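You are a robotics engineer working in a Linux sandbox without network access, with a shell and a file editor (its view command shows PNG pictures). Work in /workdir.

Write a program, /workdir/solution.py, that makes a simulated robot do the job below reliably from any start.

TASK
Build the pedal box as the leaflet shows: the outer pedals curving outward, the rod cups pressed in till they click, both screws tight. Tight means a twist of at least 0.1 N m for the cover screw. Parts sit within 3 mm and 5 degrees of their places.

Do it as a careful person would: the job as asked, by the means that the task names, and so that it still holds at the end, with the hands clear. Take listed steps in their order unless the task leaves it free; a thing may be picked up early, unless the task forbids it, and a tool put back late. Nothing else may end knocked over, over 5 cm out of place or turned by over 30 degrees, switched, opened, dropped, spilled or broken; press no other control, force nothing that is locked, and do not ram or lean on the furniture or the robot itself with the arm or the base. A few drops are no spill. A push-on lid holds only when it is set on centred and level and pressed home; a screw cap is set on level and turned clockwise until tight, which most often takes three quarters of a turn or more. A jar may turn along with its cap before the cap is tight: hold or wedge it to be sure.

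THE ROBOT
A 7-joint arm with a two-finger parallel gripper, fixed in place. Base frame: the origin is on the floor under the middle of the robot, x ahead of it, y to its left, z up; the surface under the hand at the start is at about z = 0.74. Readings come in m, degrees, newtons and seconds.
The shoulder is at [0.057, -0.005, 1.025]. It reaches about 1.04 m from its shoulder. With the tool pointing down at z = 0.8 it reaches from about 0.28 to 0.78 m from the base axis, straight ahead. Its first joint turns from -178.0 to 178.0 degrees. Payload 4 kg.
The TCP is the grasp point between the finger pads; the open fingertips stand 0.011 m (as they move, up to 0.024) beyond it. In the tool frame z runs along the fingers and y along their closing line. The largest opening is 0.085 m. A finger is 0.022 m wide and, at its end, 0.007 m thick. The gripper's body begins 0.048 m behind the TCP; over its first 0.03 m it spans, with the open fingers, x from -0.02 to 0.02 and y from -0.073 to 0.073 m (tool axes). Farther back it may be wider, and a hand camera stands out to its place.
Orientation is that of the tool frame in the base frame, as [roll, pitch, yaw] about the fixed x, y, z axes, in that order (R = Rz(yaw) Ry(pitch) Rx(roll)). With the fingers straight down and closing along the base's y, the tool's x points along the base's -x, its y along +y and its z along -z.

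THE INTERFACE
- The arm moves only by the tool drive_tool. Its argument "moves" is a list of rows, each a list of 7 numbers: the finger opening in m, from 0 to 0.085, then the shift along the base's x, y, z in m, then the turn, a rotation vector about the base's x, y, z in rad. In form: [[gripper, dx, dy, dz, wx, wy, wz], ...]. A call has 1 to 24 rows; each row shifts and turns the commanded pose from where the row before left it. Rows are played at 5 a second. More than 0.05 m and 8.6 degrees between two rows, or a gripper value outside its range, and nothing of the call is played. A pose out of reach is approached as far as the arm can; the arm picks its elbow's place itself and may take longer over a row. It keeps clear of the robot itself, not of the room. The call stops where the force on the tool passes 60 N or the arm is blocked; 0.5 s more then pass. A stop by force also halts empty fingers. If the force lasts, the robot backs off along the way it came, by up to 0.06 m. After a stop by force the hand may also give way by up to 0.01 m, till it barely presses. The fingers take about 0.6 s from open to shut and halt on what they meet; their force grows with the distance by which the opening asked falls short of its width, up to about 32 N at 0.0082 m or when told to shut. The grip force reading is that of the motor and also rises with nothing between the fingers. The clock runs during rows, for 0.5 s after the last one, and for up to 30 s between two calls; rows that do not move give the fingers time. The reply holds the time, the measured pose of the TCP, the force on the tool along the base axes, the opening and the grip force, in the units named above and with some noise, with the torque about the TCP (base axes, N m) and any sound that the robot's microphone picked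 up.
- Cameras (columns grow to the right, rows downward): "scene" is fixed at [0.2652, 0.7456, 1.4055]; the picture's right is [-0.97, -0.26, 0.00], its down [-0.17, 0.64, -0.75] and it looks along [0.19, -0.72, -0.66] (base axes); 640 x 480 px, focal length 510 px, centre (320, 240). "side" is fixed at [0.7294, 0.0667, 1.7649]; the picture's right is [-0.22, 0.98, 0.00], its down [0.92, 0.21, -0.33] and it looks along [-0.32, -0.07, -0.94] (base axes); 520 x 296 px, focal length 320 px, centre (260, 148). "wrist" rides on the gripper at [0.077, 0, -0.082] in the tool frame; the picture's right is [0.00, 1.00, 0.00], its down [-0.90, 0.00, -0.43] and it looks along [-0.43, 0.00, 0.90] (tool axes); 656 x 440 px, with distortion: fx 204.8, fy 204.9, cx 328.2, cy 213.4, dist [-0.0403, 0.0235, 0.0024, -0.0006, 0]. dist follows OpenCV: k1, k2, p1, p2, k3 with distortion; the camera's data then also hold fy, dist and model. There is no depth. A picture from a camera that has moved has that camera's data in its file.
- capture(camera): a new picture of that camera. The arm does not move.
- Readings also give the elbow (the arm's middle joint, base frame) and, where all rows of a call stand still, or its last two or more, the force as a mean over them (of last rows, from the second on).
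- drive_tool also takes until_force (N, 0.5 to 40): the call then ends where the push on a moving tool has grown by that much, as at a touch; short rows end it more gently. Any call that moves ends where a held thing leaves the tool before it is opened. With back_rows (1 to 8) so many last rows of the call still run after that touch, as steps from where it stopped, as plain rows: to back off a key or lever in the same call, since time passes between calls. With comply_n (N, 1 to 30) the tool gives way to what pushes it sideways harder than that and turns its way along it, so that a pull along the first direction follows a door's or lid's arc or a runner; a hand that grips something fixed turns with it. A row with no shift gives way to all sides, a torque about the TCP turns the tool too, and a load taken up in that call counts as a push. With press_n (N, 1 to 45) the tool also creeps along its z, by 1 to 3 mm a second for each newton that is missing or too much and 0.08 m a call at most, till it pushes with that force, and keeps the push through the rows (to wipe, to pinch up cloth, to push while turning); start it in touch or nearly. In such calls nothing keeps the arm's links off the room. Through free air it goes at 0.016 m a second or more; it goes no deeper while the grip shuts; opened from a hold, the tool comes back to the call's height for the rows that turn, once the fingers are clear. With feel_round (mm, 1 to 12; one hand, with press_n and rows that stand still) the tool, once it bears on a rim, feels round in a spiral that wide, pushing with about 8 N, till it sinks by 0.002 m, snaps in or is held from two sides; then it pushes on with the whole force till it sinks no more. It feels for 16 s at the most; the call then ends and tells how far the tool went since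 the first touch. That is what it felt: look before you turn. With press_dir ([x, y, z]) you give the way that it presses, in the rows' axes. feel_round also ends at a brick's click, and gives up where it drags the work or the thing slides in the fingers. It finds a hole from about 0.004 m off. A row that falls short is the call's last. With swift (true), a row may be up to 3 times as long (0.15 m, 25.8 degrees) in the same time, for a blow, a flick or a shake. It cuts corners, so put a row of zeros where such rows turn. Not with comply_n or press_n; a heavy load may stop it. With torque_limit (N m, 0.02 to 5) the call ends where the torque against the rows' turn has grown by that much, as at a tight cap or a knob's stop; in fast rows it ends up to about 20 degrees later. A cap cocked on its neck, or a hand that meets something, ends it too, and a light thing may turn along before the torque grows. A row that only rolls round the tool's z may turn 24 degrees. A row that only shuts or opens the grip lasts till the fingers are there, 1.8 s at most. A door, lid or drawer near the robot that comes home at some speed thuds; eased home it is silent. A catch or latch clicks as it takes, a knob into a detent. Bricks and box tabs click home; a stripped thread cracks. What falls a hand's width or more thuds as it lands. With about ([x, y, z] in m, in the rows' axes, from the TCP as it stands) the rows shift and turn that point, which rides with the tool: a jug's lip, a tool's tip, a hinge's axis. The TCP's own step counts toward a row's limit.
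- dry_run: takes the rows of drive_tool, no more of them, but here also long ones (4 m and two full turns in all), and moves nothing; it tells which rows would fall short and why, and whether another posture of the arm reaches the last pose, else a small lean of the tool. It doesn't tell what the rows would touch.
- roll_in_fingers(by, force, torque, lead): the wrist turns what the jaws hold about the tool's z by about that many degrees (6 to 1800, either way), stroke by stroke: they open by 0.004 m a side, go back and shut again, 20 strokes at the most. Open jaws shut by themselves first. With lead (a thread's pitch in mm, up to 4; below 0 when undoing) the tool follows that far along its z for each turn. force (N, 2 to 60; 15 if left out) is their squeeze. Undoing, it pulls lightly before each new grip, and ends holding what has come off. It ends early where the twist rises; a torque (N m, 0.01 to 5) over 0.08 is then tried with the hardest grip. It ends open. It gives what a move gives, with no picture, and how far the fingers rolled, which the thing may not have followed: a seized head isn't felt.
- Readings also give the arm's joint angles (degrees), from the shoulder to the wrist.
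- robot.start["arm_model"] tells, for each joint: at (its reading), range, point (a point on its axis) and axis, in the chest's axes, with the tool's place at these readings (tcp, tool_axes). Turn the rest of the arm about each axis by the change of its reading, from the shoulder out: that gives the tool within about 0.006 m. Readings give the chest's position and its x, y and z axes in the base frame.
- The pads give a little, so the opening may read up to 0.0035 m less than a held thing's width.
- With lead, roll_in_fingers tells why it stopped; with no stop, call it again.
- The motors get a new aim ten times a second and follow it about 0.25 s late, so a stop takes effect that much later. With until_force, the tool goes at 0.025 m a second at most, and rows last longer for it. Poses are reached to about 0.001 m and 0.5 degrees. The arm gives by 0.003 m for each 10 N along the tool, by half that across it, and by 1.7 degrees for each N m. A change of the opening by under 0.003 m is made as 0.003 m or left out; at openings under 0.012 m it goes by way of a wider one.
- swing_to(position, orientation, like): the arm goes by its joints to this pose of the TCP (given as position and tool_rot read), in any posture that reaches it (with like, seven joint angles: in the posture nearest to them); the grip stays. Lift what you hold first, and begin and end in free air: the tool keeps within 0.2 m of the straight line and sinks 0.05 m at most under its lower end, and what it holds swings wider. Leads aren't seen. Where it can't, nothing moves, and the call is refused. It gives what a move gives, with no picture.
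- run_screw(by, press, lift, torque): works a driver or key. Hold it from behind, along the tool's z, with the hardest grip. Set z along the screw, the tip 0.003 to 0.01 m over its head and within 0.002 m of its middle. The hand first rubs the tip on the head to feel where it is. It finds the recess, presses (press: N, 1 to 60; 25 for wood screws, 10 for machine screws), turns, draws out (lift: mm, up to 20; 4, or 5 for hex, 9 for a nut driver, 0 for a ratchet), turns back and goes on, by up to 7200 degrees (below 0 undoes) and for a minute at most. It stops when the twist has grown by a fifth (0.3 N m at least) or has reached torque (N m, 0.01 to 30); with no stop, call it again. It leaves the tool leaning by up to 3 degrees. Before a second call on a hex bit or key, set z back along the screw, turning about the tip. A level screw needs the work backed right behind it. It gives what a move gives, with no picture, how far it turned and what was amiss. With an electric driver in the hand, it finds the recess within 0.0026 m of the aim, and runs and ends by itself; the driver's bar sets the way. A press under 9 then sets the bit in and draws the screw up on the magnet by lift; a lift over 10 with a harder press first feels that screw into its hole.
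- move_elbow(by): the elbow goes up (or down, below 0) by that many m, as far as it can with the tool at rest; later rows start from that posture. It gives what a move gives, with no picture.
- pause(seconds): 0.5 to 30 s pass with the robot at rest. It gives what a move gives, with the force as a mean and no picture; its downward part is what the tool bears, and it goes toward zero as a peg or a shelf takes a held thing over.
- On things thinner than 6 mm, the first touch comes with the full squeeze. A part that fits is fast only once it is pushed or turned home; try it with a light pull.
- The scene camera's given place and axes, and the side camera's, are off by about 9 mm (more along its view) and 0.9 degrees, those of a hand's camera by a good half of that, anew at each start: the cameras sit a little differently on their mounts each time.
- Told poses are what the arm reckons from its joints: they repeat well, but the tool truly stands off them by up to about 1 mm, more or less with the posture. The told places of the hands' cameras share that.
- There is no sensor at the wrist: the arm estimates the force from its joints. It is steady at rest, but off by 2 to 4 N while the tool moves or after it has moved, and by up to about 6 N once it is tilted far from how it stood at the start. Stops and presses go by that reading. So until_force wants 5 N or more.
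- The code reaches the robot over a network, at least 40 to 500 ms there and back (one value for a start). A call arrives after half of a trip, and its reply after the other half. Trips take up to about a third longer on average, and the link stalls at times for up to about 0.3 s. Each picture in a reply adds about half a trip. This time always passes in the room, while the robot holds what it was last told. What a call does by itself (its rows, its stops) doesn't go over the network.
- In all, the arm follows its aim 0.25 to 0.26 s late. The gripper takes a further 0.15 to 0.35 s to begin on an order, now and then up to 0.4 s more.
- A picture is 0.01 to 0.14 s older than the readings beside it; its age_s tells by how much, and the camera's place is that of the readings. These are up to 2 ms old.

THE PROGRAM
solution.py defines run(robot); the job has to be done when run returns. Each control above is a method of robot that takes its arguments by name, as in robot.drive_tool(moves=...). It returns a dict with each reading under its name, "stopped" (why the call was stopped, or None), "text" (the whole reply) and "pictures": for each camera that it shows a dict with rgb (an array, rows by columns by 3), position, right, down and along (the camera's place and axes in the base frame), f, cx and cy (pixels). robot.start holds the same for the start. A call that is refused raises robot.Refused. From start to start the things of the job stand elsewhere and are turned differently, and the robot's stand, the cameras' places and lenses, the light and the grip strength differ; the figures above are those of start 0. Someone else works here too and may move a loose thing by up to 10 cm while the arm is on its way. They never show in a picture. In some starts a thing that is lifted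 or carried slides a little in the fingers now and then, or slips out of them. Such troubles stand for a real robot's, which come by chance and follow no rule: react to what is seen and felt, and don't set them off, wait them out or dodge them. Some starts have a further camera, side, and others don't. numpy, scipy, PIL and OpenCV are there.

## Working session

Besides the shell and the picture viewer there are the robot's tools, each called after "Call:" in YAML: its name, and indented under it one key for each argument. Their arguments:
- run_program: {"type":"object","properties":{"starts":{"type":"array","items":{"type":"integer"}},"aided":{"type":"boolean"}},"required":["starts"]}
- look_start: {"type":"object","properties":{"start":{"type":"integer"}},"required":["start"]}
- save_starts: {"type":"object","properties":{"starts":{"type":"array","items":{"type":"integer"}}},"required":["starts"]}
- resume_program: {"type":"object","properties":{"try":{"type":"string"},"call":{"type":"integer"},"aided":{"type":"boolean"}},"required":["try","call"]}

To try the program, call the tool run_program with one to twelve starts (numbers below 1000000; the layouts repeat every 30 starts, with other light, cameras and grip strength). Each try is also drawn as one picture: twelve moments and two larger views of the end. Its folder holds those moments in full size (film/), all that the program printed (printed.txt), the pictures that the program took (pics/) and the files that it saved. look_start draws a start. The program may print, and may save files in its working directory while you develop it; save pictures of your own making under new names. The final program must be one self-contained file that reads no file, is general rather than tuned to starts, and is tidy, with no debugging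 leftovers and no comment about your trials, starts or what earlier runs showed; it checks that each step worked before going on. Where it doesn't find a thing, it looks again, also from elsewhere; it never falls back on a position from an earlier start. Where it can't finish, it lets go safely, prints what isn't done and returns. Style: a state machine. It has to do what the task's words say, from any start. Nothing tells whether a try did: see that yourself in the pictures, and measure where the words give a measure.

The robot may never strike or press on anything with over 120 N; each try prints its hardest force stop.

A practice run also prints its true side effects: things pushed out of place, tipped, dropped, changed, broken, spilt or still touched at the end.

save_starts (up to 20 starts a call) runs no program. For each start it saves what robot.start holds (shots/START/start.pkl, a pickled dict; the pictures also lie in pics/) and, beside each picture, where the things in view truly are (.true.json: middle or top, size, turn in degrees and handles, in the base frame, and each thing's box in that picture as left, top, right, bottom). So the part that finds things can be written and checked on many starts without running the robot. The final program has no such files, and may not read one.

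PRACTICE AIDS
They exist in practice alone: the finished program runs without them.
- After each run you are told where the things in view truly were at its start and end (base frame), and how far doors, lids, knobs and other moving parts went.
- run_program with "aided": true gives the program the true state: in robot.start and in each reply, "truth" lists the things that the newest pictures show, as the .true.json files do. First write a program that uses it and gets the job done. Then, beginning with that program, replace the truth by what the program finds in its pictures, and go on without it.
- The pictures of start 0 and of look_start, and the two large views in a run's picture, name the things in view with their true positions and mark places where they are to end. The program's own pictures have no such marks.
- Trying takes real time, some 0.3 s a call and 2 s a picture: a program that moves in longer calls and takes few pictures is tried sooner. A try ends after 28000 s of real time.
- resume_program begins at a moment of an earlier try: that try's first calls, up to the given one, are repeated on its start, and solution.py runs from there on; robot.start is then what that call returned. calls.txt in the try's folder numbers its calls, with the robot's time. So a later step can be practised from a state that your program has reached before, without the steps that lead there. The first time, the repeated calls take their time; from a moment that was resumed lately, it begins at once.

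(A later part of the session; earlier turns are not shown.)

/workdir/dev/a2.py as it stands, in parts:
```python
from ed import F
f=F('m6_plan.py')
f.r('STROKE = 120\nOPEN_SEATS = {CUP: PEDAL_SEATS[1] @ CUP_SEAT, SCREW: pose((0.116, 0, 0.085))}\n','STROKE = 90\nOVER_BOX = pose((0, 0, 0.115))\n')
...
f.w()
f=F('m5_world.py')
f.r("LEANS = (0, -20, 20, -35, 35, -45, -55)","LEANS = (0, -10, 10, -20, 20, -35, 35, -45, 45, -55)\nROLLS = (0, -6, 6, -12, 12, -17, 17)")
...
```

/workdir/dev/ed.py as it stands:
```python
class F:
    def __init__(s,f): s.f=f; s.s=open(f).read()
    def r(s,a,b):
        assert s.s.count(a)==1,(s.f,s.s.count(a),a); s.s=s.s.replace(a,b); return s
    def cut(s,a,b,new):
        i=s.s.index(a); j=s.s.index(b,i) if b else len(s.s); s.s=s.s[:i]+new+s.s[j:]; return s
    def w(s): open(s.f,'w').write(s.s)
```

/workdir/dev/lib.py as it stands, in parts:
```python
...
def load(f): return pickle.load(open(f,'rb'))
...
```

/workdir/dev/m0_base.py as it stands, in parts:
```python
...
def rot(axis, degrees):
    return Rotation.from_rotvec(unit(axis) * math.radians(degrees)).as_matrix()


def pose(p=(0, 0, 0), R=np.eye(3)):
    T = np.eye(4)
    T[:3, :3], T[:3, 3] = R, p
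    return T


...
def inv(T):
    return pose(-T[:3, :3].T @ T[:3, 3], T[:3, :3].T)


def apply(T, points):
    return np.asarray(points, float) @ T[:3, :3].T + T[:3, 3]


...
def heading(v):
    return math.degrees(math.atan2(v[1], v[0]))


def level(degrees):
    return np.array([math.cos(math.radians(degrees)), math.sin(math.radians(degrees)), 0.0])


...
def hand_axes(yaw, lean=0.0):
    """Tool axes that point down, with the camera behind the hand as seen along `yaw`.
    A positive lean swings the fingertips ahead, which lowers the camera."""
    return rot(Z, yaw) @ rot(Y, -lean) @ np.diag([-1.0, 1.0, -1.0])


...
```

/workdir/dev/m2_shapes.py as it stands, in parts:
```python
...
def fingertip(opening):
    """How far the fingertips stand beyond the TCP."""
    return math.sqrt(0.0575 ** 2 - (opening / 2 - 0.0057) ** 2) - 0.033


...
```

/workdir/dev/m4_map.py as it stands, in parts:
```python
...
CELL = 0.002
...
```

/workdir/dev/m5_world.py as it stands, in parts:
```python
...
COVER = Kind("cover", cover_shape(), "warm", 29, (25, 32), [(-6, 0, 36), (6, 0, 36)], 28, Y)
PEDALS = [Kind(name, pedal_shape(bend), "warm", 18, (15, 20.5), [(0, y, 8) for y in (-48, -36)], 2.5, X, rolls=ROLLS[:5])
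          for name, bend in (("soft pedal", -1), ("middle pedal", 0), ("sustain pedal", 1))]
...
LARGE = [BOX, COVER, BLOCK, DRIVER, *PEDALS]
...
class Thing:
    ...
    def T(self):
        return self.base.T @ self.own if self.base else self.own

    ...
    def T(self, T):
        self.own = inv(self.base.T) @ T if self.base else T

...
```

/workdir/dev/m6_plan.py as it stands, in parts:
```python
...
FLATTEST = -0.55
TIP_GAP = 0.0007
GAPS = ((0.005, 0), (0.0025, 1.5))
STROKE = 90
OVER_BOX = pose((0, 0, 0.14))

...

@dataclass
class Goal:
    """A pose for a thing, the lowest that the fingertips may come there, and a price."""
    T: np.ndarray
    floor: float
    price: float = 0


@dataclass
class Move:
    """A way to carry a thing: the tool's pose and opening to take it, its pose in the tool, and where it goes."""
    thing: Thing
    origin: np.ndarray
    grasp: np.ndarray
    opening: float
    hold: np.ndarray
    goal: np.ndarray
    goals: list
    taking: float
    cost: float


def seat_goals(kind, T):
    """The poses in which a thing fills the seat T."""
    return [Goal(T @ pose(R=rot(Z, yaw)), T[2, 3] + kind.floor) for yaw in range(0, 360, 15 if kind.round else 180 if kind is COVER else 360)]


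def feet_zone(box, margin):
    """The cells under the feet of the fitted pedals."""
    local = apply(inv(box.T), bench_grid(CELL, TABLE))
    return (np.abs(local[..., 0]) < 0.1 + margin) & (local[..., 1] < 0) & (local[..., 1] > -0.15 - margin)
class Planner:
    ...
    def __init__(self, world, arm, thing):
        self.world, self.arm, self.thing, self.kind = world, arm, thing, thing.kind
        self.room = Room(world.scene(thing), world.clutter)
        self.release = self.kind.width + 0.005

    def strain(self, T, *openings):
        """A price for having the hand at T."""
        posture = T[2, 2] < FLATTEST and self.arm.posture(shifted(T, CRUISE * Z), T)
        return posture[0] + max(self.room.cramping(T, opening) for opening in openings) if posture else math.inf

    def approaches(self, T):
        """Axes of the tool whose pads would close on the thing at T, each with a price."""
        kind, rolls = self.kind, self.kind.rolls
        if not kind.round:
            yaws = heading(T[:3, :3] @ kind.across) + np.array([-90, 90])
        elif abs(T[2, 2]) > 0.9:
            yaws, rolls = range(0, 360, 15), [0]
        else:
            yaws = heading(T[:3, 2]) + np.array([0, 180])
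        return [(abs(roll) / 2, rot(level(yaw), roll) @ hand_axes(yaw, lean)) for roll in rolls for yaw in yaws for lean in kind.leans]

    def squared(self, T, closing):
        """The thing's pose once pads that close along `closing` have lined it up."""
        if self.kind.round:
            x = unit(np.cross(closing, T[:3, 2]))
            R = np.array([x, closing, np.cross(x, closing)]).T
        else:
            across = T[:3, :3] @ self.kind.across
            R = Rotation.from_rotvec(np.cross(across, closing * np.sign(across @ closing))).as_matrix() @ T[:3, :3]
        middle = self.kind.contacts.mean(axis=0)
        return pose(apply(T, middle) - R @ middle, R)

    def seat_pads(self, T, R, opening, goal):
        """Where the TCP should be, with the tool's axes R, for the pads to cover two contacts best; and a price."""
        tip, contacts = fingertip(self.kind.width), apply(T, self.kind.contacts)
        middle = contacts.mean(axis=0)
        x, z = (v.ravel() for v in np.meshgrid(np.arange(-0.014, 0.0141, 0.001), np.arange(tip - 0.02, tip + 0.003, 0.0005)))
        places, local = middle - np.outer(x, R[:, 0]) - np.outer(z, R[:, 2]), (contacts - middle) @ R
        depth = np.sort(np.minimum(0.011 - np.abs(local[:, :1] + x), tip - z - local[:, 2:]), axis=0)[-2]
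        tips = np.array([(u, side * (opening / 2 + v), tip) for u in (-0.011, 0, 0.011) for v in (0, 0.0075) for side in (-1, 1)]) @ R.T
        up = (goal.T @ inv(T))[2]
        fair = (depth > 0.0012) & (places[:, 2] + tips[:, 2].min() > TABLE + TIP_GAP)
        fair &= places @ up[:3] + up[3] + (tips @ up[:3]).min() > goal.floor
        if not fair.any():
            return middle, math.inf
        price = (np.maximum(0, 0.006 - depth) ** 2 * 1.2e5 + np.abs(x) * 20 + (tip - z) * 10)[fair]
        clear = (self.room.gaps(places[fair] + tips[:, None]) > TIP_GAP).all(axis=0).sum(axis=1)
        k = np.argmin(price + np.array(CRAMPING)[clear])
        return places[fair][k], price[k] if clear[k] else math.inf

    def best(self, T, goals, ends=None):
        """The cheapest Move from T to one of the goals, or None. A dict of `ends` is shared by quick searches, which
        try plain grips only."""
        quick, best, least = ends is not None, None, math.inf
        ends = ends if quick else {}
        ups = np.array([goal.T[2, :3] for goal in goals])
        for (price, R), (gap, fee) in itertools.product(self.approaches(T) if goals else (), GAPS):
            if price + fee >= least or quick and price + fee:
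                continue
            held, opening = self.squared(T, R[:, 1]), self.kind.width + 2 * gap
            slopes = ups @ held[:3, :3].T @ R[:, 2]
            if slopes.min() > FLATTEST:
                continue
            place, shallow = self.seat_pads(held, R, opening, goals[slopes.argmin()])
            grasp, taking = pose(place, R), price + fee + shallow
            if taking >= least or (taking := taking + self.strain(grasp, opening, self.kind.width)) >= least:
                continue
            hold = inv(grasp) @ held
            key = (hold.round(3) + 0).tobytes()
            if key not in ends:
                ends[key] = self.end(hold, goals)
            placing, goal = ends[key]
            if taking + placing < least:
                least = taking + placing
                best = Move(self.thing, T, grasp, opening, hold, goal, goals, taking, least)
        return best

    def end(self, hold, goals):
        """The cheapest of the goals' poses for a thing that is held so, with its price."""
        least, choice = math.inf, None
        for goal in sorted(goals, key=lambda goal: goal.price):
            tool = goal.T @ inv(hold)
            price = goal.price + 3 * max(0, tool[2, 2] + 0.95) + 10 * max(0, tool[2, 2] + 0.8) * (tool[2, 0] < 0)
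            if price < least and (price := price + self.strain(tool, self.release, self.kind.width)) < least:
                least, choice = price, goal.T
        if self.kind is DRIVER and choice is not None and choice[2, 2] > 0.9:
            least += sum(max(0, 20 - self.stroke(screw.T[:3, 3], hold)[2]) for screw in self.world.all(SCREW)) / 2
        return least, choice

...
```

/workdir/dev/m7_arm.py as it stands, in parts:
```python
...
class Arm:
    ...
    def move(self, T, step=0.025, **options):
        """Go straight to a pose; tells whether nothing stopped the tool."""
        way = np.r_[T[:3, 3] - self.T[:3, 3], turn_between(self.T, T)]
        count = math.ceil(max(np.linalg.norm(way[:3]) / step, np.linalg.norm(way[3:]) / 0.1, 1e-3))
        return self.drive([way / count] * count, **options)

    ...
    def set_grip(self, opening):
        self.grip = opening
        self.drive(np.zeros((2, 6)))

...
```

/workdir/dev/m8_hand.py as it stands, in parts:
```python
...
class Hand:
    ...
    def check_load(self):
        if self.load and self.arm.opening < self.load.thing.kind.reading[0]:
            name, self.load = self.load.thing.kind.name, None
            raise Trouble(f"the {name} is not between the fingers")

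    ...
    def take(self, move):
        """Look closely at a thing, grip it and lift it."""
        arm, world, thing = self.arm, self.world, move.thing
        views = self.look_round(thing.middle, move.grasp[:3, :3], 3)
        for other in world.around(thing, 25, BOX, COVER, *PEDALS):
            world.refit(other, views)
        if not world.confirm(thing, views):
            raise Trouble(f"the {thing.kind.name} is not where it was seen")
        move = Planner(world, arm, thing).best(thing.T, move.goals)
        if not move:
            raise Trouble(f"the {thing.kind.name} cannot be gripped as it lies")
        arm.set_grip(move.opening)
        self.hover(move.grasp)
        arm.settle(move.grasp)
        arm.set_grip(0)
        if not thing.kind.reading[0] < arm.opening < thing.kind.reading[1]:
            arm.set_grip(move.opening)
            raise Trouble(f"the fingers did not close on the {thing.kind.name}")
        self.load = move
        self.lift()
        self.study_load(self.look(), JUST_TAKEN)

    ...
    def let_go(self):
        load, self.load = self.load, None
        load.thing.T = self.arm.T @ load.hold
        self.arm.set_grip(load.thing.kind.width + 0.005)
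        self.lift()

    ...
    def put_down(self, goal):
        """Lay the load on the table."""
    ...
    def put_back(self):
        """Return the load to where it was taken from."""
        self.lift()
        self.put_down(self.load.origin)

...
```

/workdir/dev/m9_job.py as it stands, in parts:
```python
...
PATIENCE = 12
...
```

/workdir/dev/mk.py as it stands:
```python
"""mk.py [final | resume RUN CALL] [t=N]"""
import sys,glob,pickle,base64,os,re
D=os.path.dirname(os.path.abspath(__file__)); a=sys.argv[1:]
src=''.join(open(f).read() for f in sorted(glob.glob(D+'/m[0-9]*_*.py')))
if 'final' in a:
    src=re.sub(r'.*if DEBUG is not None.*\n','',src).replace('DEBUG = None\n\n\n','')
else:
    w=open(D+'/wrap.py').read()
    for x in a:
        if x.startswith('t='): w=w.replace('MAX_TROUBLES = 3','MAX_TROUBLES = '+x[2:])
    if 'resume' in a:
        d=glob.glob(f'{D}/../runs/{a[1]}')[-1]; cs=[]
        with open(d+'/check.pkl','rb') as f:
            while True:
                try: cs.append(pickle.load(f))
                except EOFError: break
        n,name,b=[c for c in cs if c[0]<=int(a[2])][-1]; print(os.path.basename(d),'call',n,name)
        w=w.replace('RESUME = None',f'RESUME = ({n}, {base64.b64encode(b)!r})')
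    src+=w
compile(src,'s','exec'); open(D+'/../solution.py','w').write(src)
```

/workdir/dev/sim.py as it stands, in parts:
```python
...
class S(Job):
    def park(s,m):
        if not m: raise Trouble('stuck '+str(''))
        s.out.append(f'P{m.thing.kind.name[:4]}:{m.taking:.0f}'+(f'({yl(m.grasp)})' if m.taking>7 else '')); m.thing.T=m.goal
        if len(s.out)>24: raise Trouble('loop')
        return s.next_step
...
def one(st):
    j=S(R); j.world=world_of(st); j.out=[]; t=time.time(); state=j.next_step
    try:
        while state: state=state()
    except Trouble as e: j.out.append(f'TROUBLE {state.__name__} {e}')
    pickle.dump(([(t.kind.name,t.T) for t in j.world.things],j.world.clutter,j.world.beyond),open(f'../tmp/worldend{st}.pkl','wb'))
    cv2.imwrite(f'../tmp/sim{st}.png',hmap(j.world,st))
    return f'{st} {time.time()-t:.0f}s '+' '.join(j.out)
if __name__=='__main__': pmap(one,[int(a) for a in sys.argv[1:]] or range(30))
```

View /workdir/tmp/a.png

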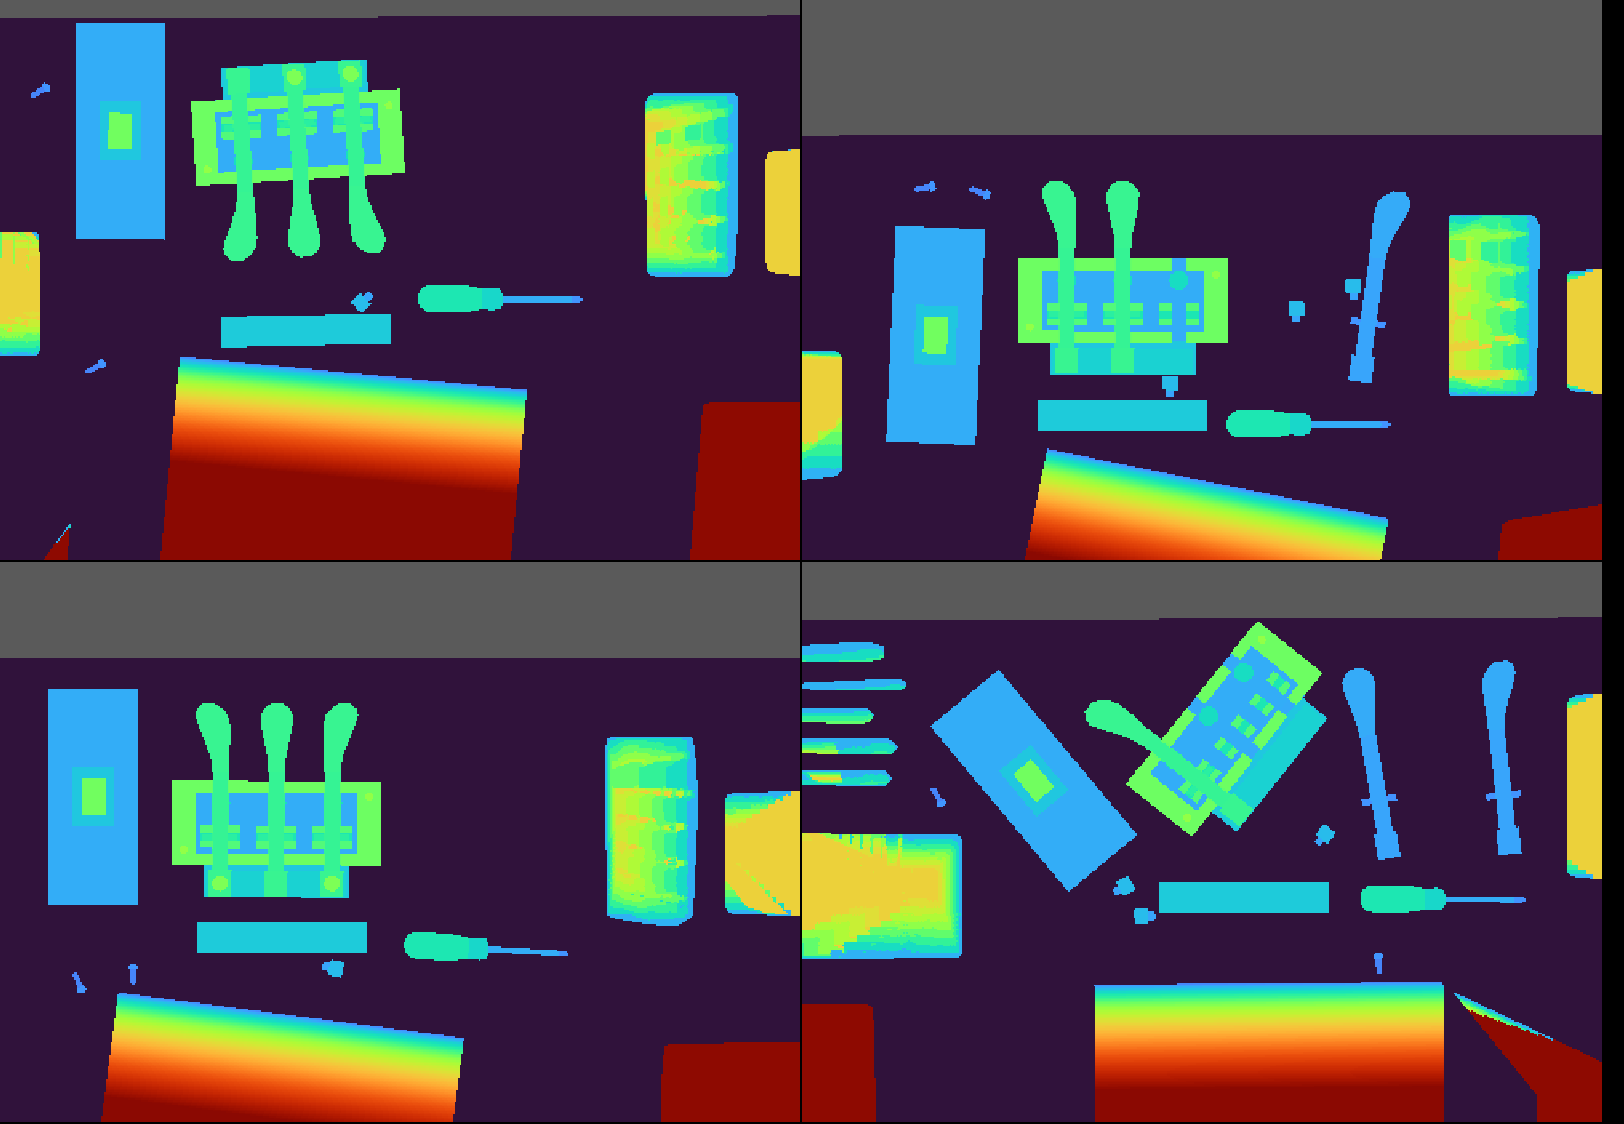

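```bash
cd /workdir/dev; python - <<'EOF'
from ed import F
f=F('m6_plan.py')
f.r("GAPS = ((0.005, 0), (0.0025, 1.5))\n","GAPS = ((0.005, 0), (0.0025, 1.5))\nSLANT_PRICE = 7\n")
f.cut('@dataclass\nclass Move','def seat_goals','''@dataclass
class Grip:
    """Tool axes to close on a thing with, its pose and width in the pads, the points they should cover, and a price."""
    R: np.ndarray
    held: np.ndarray
    width: float
    contacts: np.ndarray
    price: float


@dataclass
class Move:
    """A way to carry a thing: the tool's pose and opening to take it, its pose in the tool, and where it goes."""
    thing: Thing
    grip: Grip
    grasp: np.ndarray
    opening: float
    hold: np.ndarray
    goal: np.ndarray
    goals: list
    taking: float
    cost: float

    @property
    def reading(self):
        """The range of openings at which the fingers hold the thing."""
        return self.thing.kind.reading if self.grip.width == self.thing.kind.width else (0.003, self.grip.width + 0.002)


''')
f.r("        self.release = self.kind.width + 0.005\n","")
f.cut('    def approaches(','    def squared','''    def square_grips(self, T):
        """Grips that close squarely on the thing at T."""
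        kind, rolls = self.kind, self.kind.rolls
        if not kind.round:
            yaws = heading(T[:3, :3] @ kind.across) + np.array([-90, 90])
        elif abs(T[2, 2]) > 0.9:
            yaws, rolls = range(0, 360, 15), [0]
        else:
            yaws = heading(T[:3, 2]) + np.array([0, 180])
        for roll, yaw in itertools.product(rolls, yaws):
            tilt = rot(level(yaw), roll)
            held = self.squared(T, tilt @ level(yaw + 90))
            for lean in kind.leans:
                yield Grip(tilt @ hand_axes(yaw, lean), held, kind.width, apply(held, kind.contacts), abs(roll) / 2)

    def slanted_grips(self, T):
        """Grips from any other side on a small lying thing, which may turn in them; they only serve to shift it."""
        held, shape = self.squared(T, level(heading(T[:3, 2]) + 90)), self.kind.shape
        body, corners = apply(held, shape.solids[0].corners), apply(held, shape.corners)
        for yaw in heading(T[:3, 2]) + np.setdiff1d(np.arange(15, 360, 15), [180]):
            closing = level(yaw + 90)
            contacts = np.array([body[reach > reach.max() - 0.001].mean(axis=0) for reach in (body @ closing, -body @ closing)])
            width = 2 * np.abs((corners - contacts.mean(axis=0)) @ closing).max()
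            for lean in self.kind.leans:
                yield Grip(hand_axes(yaw, lean), held, width, contacts, SLANT_PRICE + 200 * (width - self.kind.width))

''')
f.r('''    def seat_pads(self, T, R, opening, goal):
        """Where the TCP should be, with the tool's axes R, for the pads to cover two contacts best; and a price."""
        tip, contacts = fingertip(self.kind.width), apply(T, self.kind.contacts)
        middle = contacts.mean(axis=0)
''','''    def seat_pads(self, grip, opening, goal):
        """Where the TCP should be for the pads to cover two of the contacts best; and a price."""
        R, tip, middle = grip.R, fingertip(self.kind.width), grip.contacts.mean(axis=0)
''').r("(contacts - middle) @ R","(grip.contacts - middle) @ R").r("up = (goal.T @ inv(T))[2]","up = (goal.T @ inv(grip.held))[2]")
f.cut('    def best(','    def end(','''    def best(self, T, goals, ends=None):
        """The cheapest Move from T to one of the goals, or None. A dict of `ends` is shared by quick searches, which
        try plain grips only."""
        if not goals:
            return None
        quick, best, least = ends is not None, None, math.inf
        ends, ups, grips = ends if quick else {}, np.array([goal.T[2, :3] for goal in goals]), self.square_grips(T)
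        if self.kind not in LARGE and abs(T[2, 2]) < 0.9 and abs(ups[0, 2]) < 0.9:
            grips = itertools.chain(grips, self.slanted_grips(T))
        for grip, (gap, fee) in itertools.product(grips, GAPS):
            price, opening, slopes = grip.price + fee, grip.width + 2 * gap, ups @ grip.held[:3, :3].T @ grip.R[:, 2]
            if price >= least or quick and price or slopes.min() > FLATTEST:
                continue
            place, shallow = self.seat_pads(grip, opening, goals[slopes.argmin()])
            grasp, taking = pose(place, grip.R), price + shallow
            if taking >= least or (taking := taking + self.strain(grasp, opening, self.kind.width)) >= least:
                continue
            hold = inv(grasp) @ grip.held
            key = (hold.round(3) + 0).tobytes()
            if key not in ends:
                ends[key] = self.end(hold, grip.width, goals)
            placing, goal = ends[key]
            if taking + placing < least:
                least = taking + placing
                best = Move(self.thing, grip, grasp, opening, hold, goal, goals, taking, least)
        return best

''')
f.r("def end(self, hold, goals):","def end(self, hold, width, goals):").r("self.strain(tool, self.release, self.kind.width)","self.strain(tool, width + RELEASE, self.kind.width)")
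f.r("TIP_GAP = 0.0007\n","TIP_GAP = 0.0007\nRELEASE = 0.005\n").w()
F('m5_world.py').r("for y in (-48, -36)]","for y in (-45, -33)]").w()
f=F('m8_hand.py')
f.r("self.arm.opening < self.load.thing.kind.reading[0]","self.arm.opening < self.load.reading[0]")
f.r("if not thing.kind.reading[0] < arm.opening < thing.kind.reading[1]:","if not move.reading[0] < arm.opening < move.reading[1]:")
f.r("self.arm.set_grip(load.thing.kind.width + 0.005)","self.arm.set_grip(load.grip.width + RELEASE)")
f.r("self.put_down(self.load.origin)","self.put_down(self.load.grip.held)").w()
f=F('sim.py'); f.r("f'P{m.thing.kind.name[:4]}:{m.taking:.0f}'","f'{\"PS\"[m.grip.width!=m.thing.kind.width]}{m.thing.kind.name[:4]}:{m.taking:.0f}'".replace('m.grip.width!=m.thing.kind.width','int(m.grip.price>8.6)')).w()
EOF
time python sim.py | cut -c1-300
```

```text
0 19s felt:2/6 felt:2/5 Pfelt:1 felt:2/5 Pcove:0 sust:1/2 soft:0/3 midd:8/5(166,0) rod :3/4 Prod :0 rod :2/1 Prod :1 rod :2/1 cove:0/0 scre:2/2 Pscre:7(180,0) scre:3/2 drv:0(265,-52)[25, 9]
1 13s felt:2/5 felt:2/6 felt:2/6 Prod :1 midd:0/2 sust:0/2 soft:0/2 rod :2/2 rod :4/2 Prod :1 rod :2/2 cove:1/0 scre:5/2 Pscre:2 scre:2/2 drv:16(270,-45)[4, 10]
2 17s felt:6/5 felt:2/5 felt:1/5 sust:0/2 soft:5/2 midd:16/2(0,0) rod :2/5 Prod :0 rod :2/3 Prod :2 rod :2/3 cove:0/0 Pscre:0 scre:2/2 Pscre:2 scre:2/2 drv:0(263,-52)[7, 3]
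3 18s felt:2/5 felt:2/5 felt:2/5 Prod :0 sust:0/2 soft:0/2 midd:2/2 rod :2/3 Prod :0 rod :2/3 Prod :0 rod :2/3 cove:0/0 Pscre:1 scre:2/2 Pscre:1 scre:2/2 drv:0(276,-52)[7, 10]
4 15s felt:2/5 felt:1/2 felt:2/5 Pscre:1 sust:0/2 midd:1/2 soft:2/2 rod :2/3 rod :2/7 Prod :2 rod :2/3 cove:0/0 scre:2/2 Pscre:1 scre:2/2 drv:0(254,-52)[6, 10]
5 21s felt:2/5 felt:3/2 felt:3/2 Prod :0 soft:0/2 sust:0/2 midd:7/2 rod :2/3 Prod :3 rod :2/3 Prod :1 rod :2/3 cove:1/0 Pscre:1 scre:2/2 Pscre:8(117,0) scre:2/2 drv:0(269,-52)[5, 4]
6 18s felt:2/5 felt:2/5 felt:2/5 Prod :0 Prod :9(306,0,r12) soft:0/2 sust:0/2 midd:1/2 rod :2/3 rod :2/3 rod :2/4 cove:0/0 Pscre:1 scre:3/2 Pscre:2 scre:3/2 DRV NONE
7 18s felt:7/5 felt:1/5 felt:1/5 Pscre:4 soft:0/2 midd:8/2(0,0,r-12) sust:24/2(0,0,r-12) rod :3/3 Prod :1 rod :2/3 Prod :0 rod :2/3 cove:0/0 scre:2/2 Pscre:0 scre:3/2 drv:0(273,-52)[9, 4]
8 18s felt:4/5 felt:1/5 felt:1/5 Prod :1 Prod :1 soft:0/2 sust:0/2 midd:8/2(0,0,r-12) rod :2/3 rod :2/3 Prod :0 rod :2/3 cove:0/0 Pscre:0 scre:3/2 Pscre:1 scre:2/2 drv:5(278,-52)[8, 10]
9 22s felt:1/14 felt:2/5 felt:3/5 Pcove:0 Prod :1 soft:1/2 sust:1/2 Prod :1 Srod :12(258,-10) midd:1/2 rod :2/1 rod :2/1 rod :2/1 cove:0/0 Pscre:1 scre:3/2 Pscre:1 scre:3/2 drv:0(259,-52)[17, -20]
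10 18s felt:3/5 felt:3/2 felt:2/5 Prod :0 Pscre:1 midd:0/2 soft:0/2 sust:0/2 rod :2/1 rod :2/2 Prod :1 rod :2/1 cove:0/0 scre:3/2 Pscre:4 scre:2/2 drv:0(268,-52)[4, 18]
11 15s felt:1/14 felt:2/5 felt:2/5 Prod :1 Prod :2 midd:2/2 soft:2/2 sust:3/2 rod :2/3 rod :2/2 rod :2/2 cove:0/0 scre:4/2 Pscre:1 scre:3/2 drv:0(260,-52)[12, 6]
12 19s felt:2/6 felt:2/5 felt:2/5 Prod :5 midd:0/2 sust:0/2 soft:2/2 rod :2/1 Prod :2 rod :2/1 Prod :2 rod :2/1 cove:1/0 Pscre:1 scre:2/2 Pscre:2 scre:3/2 drv:0(273,-52)[2, 16]
13 23s felt:2/5 felt:2/2 felt:2/5 Prod :0 sust:0/2 soft:0/2 midd:5/2 rod :2/3 Prod :9(332,-35) rod :2/3 Srod :12(182,0) rod :2/3 cove:0/0 Pscre:0 scre:2/2 Pscre:1 scre:3/2 drv:0(270,-52)[16, 17]
14 14s felt:1/14 felt:2/5 felt:2/5 Pcove:0 Prod :1 midd:1/2 sust:1/2 soft:4/2 rod :2/1 rod :2/2 Prod :0 rod :2/1 cove:0/0 scre:3/2 Pscre:1 scre:3/2 drv:0(261,-52)[-20, 17]
15 15s felt:2/5 felt:2/2 felt:1/5 Prod :0 sust:0/2 soft:0/2 midd:8/2(0,0,r-12) rod :2/3 rod :3/4 Prod :1 rod :2/2 cove:1/0 scre:3/2 Pscre:1 scre:3/2 drv:0(271,-52)[12, 8]
16 14s felt:4/5 felt:1/5 felt:1/5 Pscre:1 soft:2/2 sust:4/2 midd:8/2(3,0,r-12) rod :3/2 rod :3/4 Prod :0 rod :2/2 cove:1/0 scre:3/2 Pscre:1 scre:2/2 drv:5(256,-52)[14, 8]
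17 17s felt:1/14 felt:2/5 felt:2/5 Prod :4 Prod :6 Sscre:13(240,0) midd:4/2 sust:2/2 soft:8/2(7,0,r12) rod :2/1 rod :2/1 rod :3/4 cove:1/0 scre:2/2 Pscre:0 scre:2/2 drv:2(274,-52)[10, -20]
18 15s felt:1/14 felt:2/5 Pfelt:0 felt:2/5 soft:0/2 sust:0/2 midd:5/2 rod :3/3 Prod :0 rod :2/3 Prod :3 rod :2/3 cove:0/0 Pscre:0 scre:2/2 Pscre:3 scre:2/2 drv:0(264,-52)[9, 11]
19 17s felt:1/14 felt:1/5 felt:2/5 Prod :0 Pscre:1 sust:0/2 soft:2/2 midd:8/2(0,0,r-12) rod :2/3 rod :4/4 Prod :8(245,10,r-6) rod :2/3 cove:0/0 Pscre:1 scre:2/2 Pscre:1 scre:3/2 drv:5(271,-52)[10, 6]
20 19s felt:2/5 felt:2/5 felt:2/5 Prod :1 Psust:0 midd:8/2(359,0,r-12) soft:1/2 sust:1/2 rod :2/1 Prod :0 rod :2/1 Prod :7(328,-10) rod :2/1 cove:0/0 scre:3/2 Pscre:1 scre:2/2 DRV NONE
21 24s felt:1/14 felt:1/5 felt:2/5 Prod :0 Pscre:1 Prod :3 Prod :2 soft:0/2 sust:0/2 midd:8/2(0,0,r-12) rod :2/3 rod :2/3 rod :3/7 cove:0/0 scre:3/2 Pscre:1 scre:2/2 drv:16(269,-52)[10, 6]
22 22s felt:1/14 Pfelt:0 felt:1/5 Pfelt:0 felt:1/5 Pscre:1 midd:8/2(0,0,r-12) sust:17/2(352,0) Prod :8(230,-20) Srod :12(269,-10) soft:0/2 rod :2/3 rod :2/3 Prod :13(355,0,r-12) rod :2/3 cove:0/0 Pscre:1 scre:2/2 Pscre:1 scre:2/2 drv:1(270,-52)[4, -20]
23 16s felt:1/14 felt:1/5 Pfelt:0 felt:2/5 Pcove:1 Prod :17(112,19,r-17) soft:0/2 sust:0/2 midd:7/2 rod :2/3 rod :3/6 Prod :1 rod :2/3 cove:0/0 scre:5/2 Pscre:1 scre:2/2 drv:0(278,-52)[4, 9]
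24 18s felt:3/5 felt:1/5 Pfelt:2 felt:2/5 Prod :0 sust:0/3 soft:3/2 midd:8/2(2,0,r-12) rod :2/3 rod :10/4(288,45) Srod :12(3,0) rod :2/3 cove:0/0 scre:5/2 Pscre:1 scre:2/2 drv:0(267,-52)[5, 7]
25 18s felt:5/3 felt:2/2 felt:2/5 Pcove:0 Prod :18(66,0,r-17) midd:0/2 sust:1/2 soft:0/3 rod :2/1 rod :2/1 Prod :0 rod :2/1 cove:1/0 scre:3/2 Pscre:0 scre:2/2 drv:0(275,-52)[24, 7]
26 12s felt:2/5 felt:2/5 Pfelt:0 felt:2/5 soft:0/2 sust:0/2 midd:8/2(0,0,r-12) rod :3/4 rod :6/2 Prod :0 rod :2/1 cove:0/0 scre:2/2 Pscre:4 scre:3/2 drv:5(265,-45)[-17, -20]
27 14s felt:6/5 felt:2/5 Pfelt:0 felt:2/5 Pcove:1 Prod :1 sust:1/2 midd:1/2 soft:1/3 rod :2/3 rod :4/6 rod :2/2 cove:0/0 Pscre:1 scre:3/2 Pscre:1 scre:2/2 drv:0(270,-52)[14, 4]
28 14s felt:4/5 felt:1/5 felt:5/5 Prod :1 midd:5/2 soft:0/2 sust:0/2 rod :2/3 rod :2/18 Prod :0 rod :2/3 cove:1/0 Pscre:1 scre:2/2 Sscre:11(300,35) scre:2/2 drv:1(267,-52)[-20, 5]
29 19s felt:2/5 felt:2/2 felt:2/2 Prod :1 Pscre:0 soft:0/2 sust:0/2 midd:5/2 rod :2/3 rod :3/4 Prod :3 rod :2/3 cove:0/0 scre:3/2 Pscre:1 scre:3/2 drv:2(273,-52)[10, 10]
real	4m28.516s
user	8m29.272s
sys	0m7.160s
```

```bash
cd /workdir/dev; sed -i 's/t=time.time()/t0=time.time()/; s/time.time()-t:/time.time()-t0:/' sim.py; time DRV=1 python sim.py | cut -c1-200 | paste - - ; python mk.py resume '024*' 1212 t=2
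```

```text
0 1s drv:0/1(265,-52) 110+110:0 110+110:0	1 0s drv:16/3(270,-46) 90+90:1 110+110:0
2 0s drv:0/4(263,-52) 80+80:2 90+90:1	3 1s drv:0/3(276,-52) 90+90:1 100+100:1
4 0s drv:0/2(254,-52) 90+90:1 110+110:0	5 0s drv:0/4(269,-52) 80+70:2 90+90:1
024_start1 call 1212 next_stepmultiprocessing.pool.RemoteTraceback: 
"""
Traceback (most recent call last):
  File "/workdir/dev/sim.py", line 33, in one
    while state: state=state()
                       ~~~~~^^
  File "/workdir/dev/m9_job.py", line 131, in tighten
    detour = self.parking([driver])
  File "/workdir/dev/m9_job.py", line 167, in parking
    return cheapest(planner.best(planner.thing.T, planner.sites()) for planner in planners)
  File "/workdir/dev/m9_job.py", line 10, in cheapest
    return min(filter(None, moves), key=lambda move: move.cost, default=None)
  File "/workdir/dev/m9_job.py", line 167, in <genexpr>
    return cheapest(planner.best(planner.thing.T, planner.sites()) for planner in planners)
                                                  ~~~~~~~~~~~~~^^
  File "/workdir/dev/m6_plan.py", line 247, in sites
    gaps = space[cells[:, :1] + offsets[:, 0], cells[:, 1:] + offsets[:, 1]].min(axis=1)
           ~~~~~^^^^^^^^^^^^^^^^^^^^^^^^^^^^^^^^^^^^^^^^^^^^^^^^^^^^^^^^^^^^
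IndexError: index 530 is out of bounds for axis 0 with size 530
"""

The above exception was the direct cause of the following exception:

Traceback (most recent call last):
  File "/workdir/dev/sim.py", line 38, in <module>
    if __name__=='__main__': pmap(one,[int(a) for a in sys.argv[1:]] or range(30))
                             ~~~~^^^^^^^^^^^^^^^^^^^^^^^^^^^^^^^^^^^^^^^^^^^^^^^^^
  File "/workdir/dev/lib.py", line 33, in pmap
    for r in p.imap(f,xs): print(r,flush=True)
             ~~~~~~^^^^^^
IndexError: index 530 is out of bounds for axis 0 with size 530

real	0m2.176s
user	0m3.282s
sys	0m0.398s
```

```bash
cd /workdir/dev; python - <<'EOF'
from ed import F
F('m6_plan.py').r("        space = np.pad(ndimage.distance_transform_edt(np.pad(~taken, 1))[1:-1, 1:-1] * CELL, 90)","        rim = int(2 * kind.shape.radius / CELL) + 4\n        space = ndimage.distance_transform_edt(np.pad(~taken, rim)) * CELL").r(".astype(int) + 90",".astype(int) + rim").w()
EOF
time DRV=1 python sim.py | cut -c1-200 | paste - - ; python mk.py resume '024*' 1212 t=2
```

```text
0 1s drv:0/1(265,-52) 110+110:0 110+110:0	1 0s drv:16/3(270,-46) 90+90:1 110+110:0
2 0s drv:0/4(263,-52) 80+80:2 90+90:1	3 1s drv:0/3(276,-52) 90+90:1 100+100:1
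4 0s drv:0/2(254,-52) 90+90:1 110+110:0	5 0s drv:0/4(269,-52) 80+70:2 90+90:1
6 1s TROUBLE tighten stuck 	7 0s drv:0/3(273,-52) 80+80:2 110+110:0
8 1s drv:2/4(278,-46) 90+90:1 90+90:1	9 0s drv:0/3(259,-52) 110+110:0 80+80:2
10 0s drv:0/2(268,-52) 90+90:1 110+110:0	11 1s drv:0/2(260,-52) 90+90:1 110+110:0
12 1s drv:0/3(273,-52) 80+80:2 110+110:0	13 1s drv:0/1(270,-52) 110+110:0 110+110:0
14 0s drv:0/3(261,-52) 110+110:0 80+80:2	15 0s drv:0/2(271,-52) 90+90:1 110+110:0
16 0s drv:4/3(256,-46) 90+90:1 110+110:0	17 0s drv:2/3(274,-52) 70+70:2 110+110:0
18 0s drv:0/2(264,-52) 100+100:1 110+110:0	19 1s drv:2/4(271,-46) 80+70:2 90+90:1
20 2s Pscre:0 drv:0/2(260,-56) 90+90:1 110+110:0 Pscre:0	21 0s drv:7/4(269,-46) 80+70:2 90+90:1
22 0s drv:1/4(270,-52) 80+80:2 80+80:2	23 0s drv:0/3(278,-52) 80+80:2 110+110:0
24 0s drv:0/3(267,-52) 90+90:1 90+90:1	25 1s drv:0/2(275,-52) 110+110:0 100+100:1
26 0s drv:5/6(265,-46) 70+70:2 70+60:2	27 0s drv:0/2(270,-52) 110+110:0 100+100:1
28 0s drv:1/4(267,-52) 70+70:2 90+90:1	29 0s drv:2/1(273,-52) 110+110:0 110+110:0
024_start1 call 1212 next_step
real	0m8.793s
user	0m15.275s
sys	0m1.293s
```

Call:
resume_program:
  try: "024_start1"
  call: 1212
  aided: true

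```text
start 1: the program ran to its end; ended at 2129 s after 187 calls; force stops 0; side effects: none; picture: runs/026_start1/film.png
truly, at the start (base frame, m): pedal box middle [0.465, 0.126, 0.772], turned -88.0 degrees; felt buffer middle [0.599, 0.103, 0.749], turned 32.0 degrees; soft pedal middle [0.541, 0.426, 0.748], turned -90.0 degrees; felt buffer middle [0.726, -0.176, 0.749], turned -176.0 degrees; sostenuto pedal middle [0.541, 0.302, 0.747], turned -90.0 degrees; felt buffer middle [0.583, 0.223, 0.749], turned -160.0 degrees; sustain pedal middle [0.519, 0.361, 0.748], turned -90.0 degrees; pedal box cover middle [0.55, -0.079, 0.768], turned 1.0 degrees; rod cup middle [0.662, 0.029, 0.749], turned -53.0 degrees; rod cup middle [0.572, 0.488, 0.749], turned -149.0 degrees; rod cup middle [0.514, 0.31, 0.763], turned 159.0 degrees; cover screw middle [0.576, 0.171, 0.744], turned -170.0 degrees; cover screw middle [0.657, 0.078, 0.744], turned -41.0 degrees; red plug middle [0.52, -0.323, 0.747], turned 0.0 degrees; black plug middle [0.442, -0.311, 0.747], turned 0.0 degrees; yellow plug middle [0.559, -0.329, 0.747], turned 0.0 degrees
truly, at the end (base frame, m): pedal box middle [0.454, 0.079, 0.772], turned -88.0 degrees; soft pedal middle [0.401, 0.154, 0.775], turned -88.0 degrees; sostenuto pedal middle [0.403, 0.078, 0.775], turned -88.0 degrees; sustain pedal middle [0.406, 0.003, 0.775], turned -89.0 degrees; pedal box cover middle [0.423, 0.074, 0.829], turned 98.0 degrees; rod cup middle [0.5, 0.15, 0.791], turned -104.0 degrees; rod cup middle [0.51, 0.083, 0.786], turned 69.0 degrees; rod cup middle [0.512, 0.011, 0.787], turned -36.0 degrees; cover screw middle [0.438, 0.29, 0.744], turned 73.0 degrees; cross screwdriver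 middle [0.603, 0.284, 0.755], turned 101.0 degrees; parts block middle [0.708, 0.13, 0.751], turned -90.0 degrees; leaflet middle [0.889, 0.068, 0.873], turned -79.0 degrees; hammer head middle [0.614, 0.589, 0.778], turned 180.0 degrees; hammer head middle [0.658, 0.589, 0.778], turned -180.0 degrees; hammer head middle [0.57, 0.589, 0.778], turned -180.0 degrees; hammer head middle [0.526, 0.589, 0.778], turned -180.0 degrees
tighten: the box is not where it was seen
tighten: the box is not where it was seen
Not done: 2 screws to tighten, 1 screwdriver to put back
```

```bash
cd /workdir; cat runs/026_start1/trace.txt | cut -c1-170; grep -n "^\[12[0-2][0-9] \|^\[11[5-9]" runs/024_start1/trace.txt | cut -c1-150 | tail -8; head -12 runs/025_start1/trace.txt | cut -c1-150
```

```text
[1212 0s] TAKE screwdriver at [0.712, 0.355, 0.752] (270,-46,0) c5/3
[1225 1858s]   confirm True moved[0.3, 0.1, 0.0] up0.06 err[1, 0, -3] tilt0
[1233 1871s]   load 0.6 d[0.1, -0.4, 0.5] r[0.1, 1.2, -0.1] err[1, 0, -4] tilt1
[1233 1871s]   took (270,-46,0) w33.2 c5
[1236 1876s] refused swing_to: it found no way there; nothing moved
[1245 1889s]   load 0.29 d[0.0, 0.0, 0.0] r[0.0, 0.0, 0.0] err[-22, 8, -5] tilt67
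[1245 1889s] TROUBLE the box is not where it was seen
[1245 1889s] == recover
[1246 1890s]  down at [0.713, 0.457, 0.747]
[1253 1903s]   load 0.31 d[0.0, 0.0, 0.0] r[0.0, 0.0, 0.0] err[0, 3, -24] tilt20
[1258 1911s]   lower 1.9 (270,-45,0) F[-2.3, 0.6, -1.0]
[1261 1915s] == survey
[1320 1993s] stock missing [] cpu 19
[1320 1993s] TAKE screwdriver at [0.71, 0.359, 0.752] (271,-25,0) c2/117
[1331 2024s]   confirm True moved[0.1, -0.4, 0.0] up0.06 err[1, -1, -3] tilt0
[1341 2038s]   load 0.65 d[0.1, -0.5, 0.2] r[0.1, 0.2, -0.1] err[0, 0, -2] tilt0
[1341 2038s]   took (271,-25,0) w33.2 c2
[1341 2038s]  down at [0.584, 0.384, 0.747]
[1344 2042s]   load 0.76 d[-0.1, -0.0, 0.1] r[-0.0, -0.3, 0.1] err[0, -1, -3] tilt1
[1348 2048s]   lower 0.5 (280,-25,0) F[-2.9, -1.1, 1.1]
[1350 2052s] TAKE screwdriver at [0.602, 0.284, 0.752] (280,-56,0) c0/114
[1363 2069s]   confirm True moved[0.6, 0.1, 0.0] up0.06 err[0, 0, -3] tilt0
[1374 2086s]   load 0.68 d[-0.1, -0.2, 0.5] r[-0.2, -0.7, 0.1] err[1, 0, -4] tilt2
[1374 2086s]   took (280,-56,0) w33.2 c0
[1385 2107s]   load 0.53 d[-0.6, 0.0, 0.1] r[0.1, -0.3, -0.0] err[3, 2, 0] tilt86
[1385 2107s] TROUBLE the box is not where it was seen
[1385 2107s] == give_up
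[1386 2108s]  down at [0.585, 0.384, 0.747]
[1392 2118s]   load 0.76 d[-0.3, -0.1, 0.6] r[-0.1, 0.0, 0.0] err[0, 0, -4] tilt2
[1396 2125s]   lower -0.5 (280,-57,0) F[-2.5, 0.1, 1.0]
[1399 2129s] END cpu 24
141:[1190 1957s]   box True 0.75 moved[0.4, 0.2] err[1, 1, 0] tilt0
142:[1190 1957s] stock missing [] cpu 63
143:[1201 1977s]   box True 0.78 moved[-0.5, -0.4] err[0, 0, 0] tilt0
144:[1206 1984s]   lower 1.1 (208,0,0) F[-3.1, 0.8, 0.8]
145:[1210 2017s]    stop: the twist at the wrist rose to the torque asked for
146:[1210 2017s]   roll 316.0 z0.8368 F[-1.7, 2.5, -0.2]
147:[1212 2019s] TAKE screwdriver at [0.712, 0.355, 0.752] (270,-45,0) c6/1
148:[1227 2043s]   confirm True moved[-0.3, -0.0, 0.0] up0.06 err[0, 0, -3] tilt0
[481 0s] TAKE rod cup at [0.615, 0.23, 0.748] (260,-55,0) c2/2
[500 762s]   confirm True moved[-0.3, -0.1, 0.7] up0.00 err[-1, 1, 0] tilt90
[509 776s]   load 0.66 d[0.5, 0.2, 1.0] r[-0.1, 0.4, 0.1] err[0, 1, -1] tilt90
[509 776s]   took (260,-55,0) w12.4 c2
[518 792s]   load 0.27 d[0.0, 0.0, 0.0] r[0.0, 0.0, 0.0] err[-1, 0, -1] tilt0
[518 792s]   box True 0.33 moved[-0.3, -0.1] err[0, 0, 0] tilt0
[521 795s]   load 0.28 d[0.0, 0.0, 0.0] r[0.0, 0.0, 0.0] err[-1, 0, 0] tilt0
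[526 802s]   lower 0.6 (167,35,0) F[-2.5, 1.9, 1.8]
[528 806s]    heard: snap
[536 815s]   box True 0.3 moved[0.1, 0.2] err[0, 0, 0] tilt0
[536 815s]   sits True 0.91 d[-0.2, -0.2, -0.1] err[0, 0, 0] tilt0
[536 815s] TAKE rod cup at [0.662, 0.029, 0.749] (127,-55,0) c4/1
```

View /workdir/runs/026_start1/film.png

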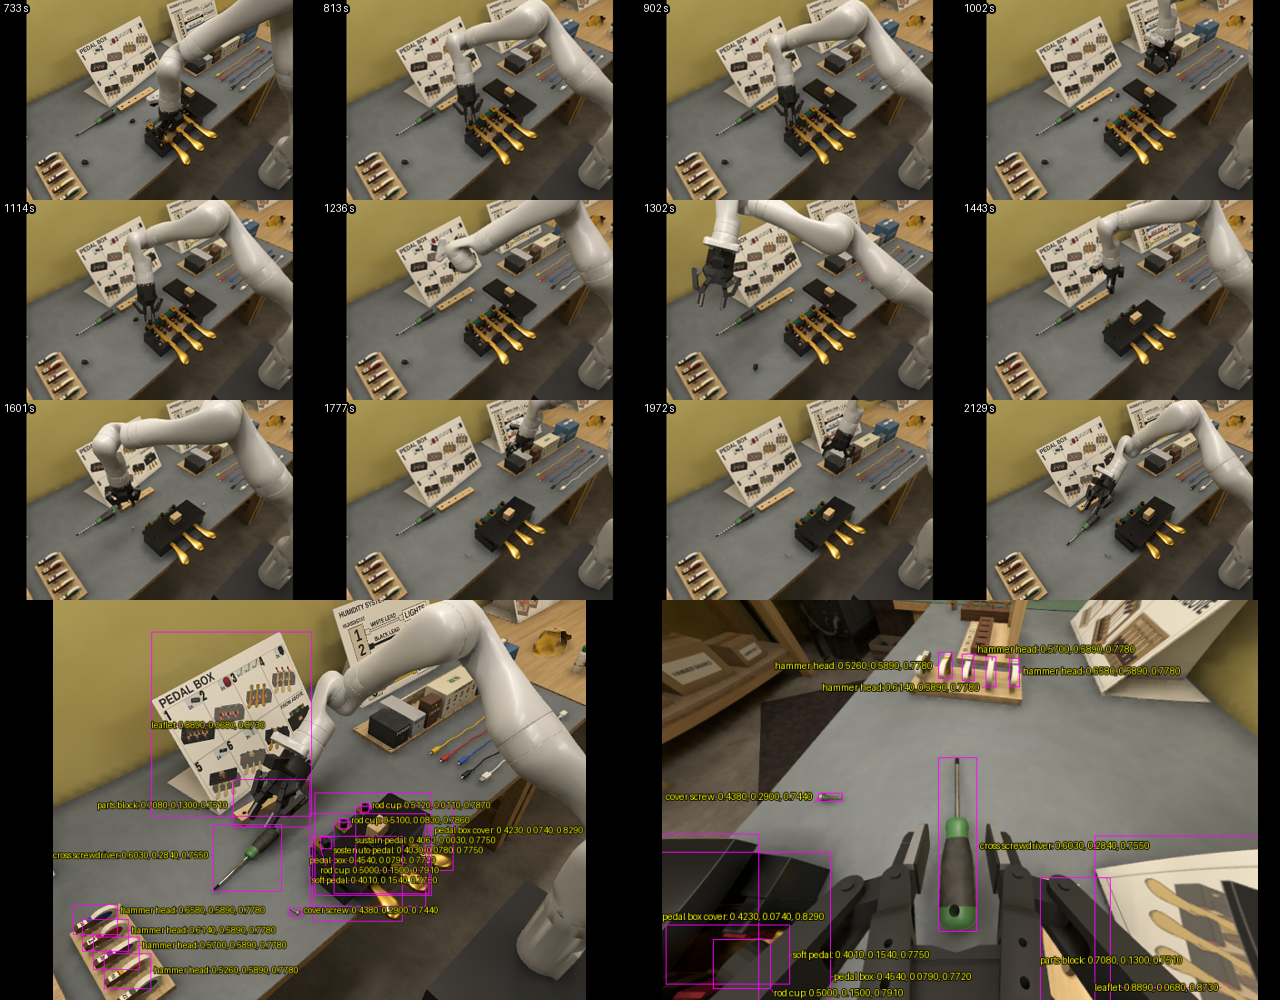

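```bash
cd /workdir/dev; python - <<'EOF'
from ed import F
F('m5_world.py').r('leans=(-56, -52, -46, -25, 0, 20))','leans=(-56, -52, -46, -25, 0, 20), rolls=(0, -10, 10, -18, 18, -26, 26))').w()
EOF
DRV=1 python sim.py 1 6 20 26| cut -c1-200; python mk.py t=8
```

```text
1 1s drv:9/1(270,-51,r10) 110+110:0 110+110:0
6 2s Sscre:9(291,0,r18) drv:0/2(310,-56) 100+100:1 110+110:0 Pscre:0
20 2s Pscre:0 drv:0/2(260,-56) 90+90:1 110+110:0 Pscre:0
26 0s drv:5/6(265,-46) 70+70:2 70+60:2
```

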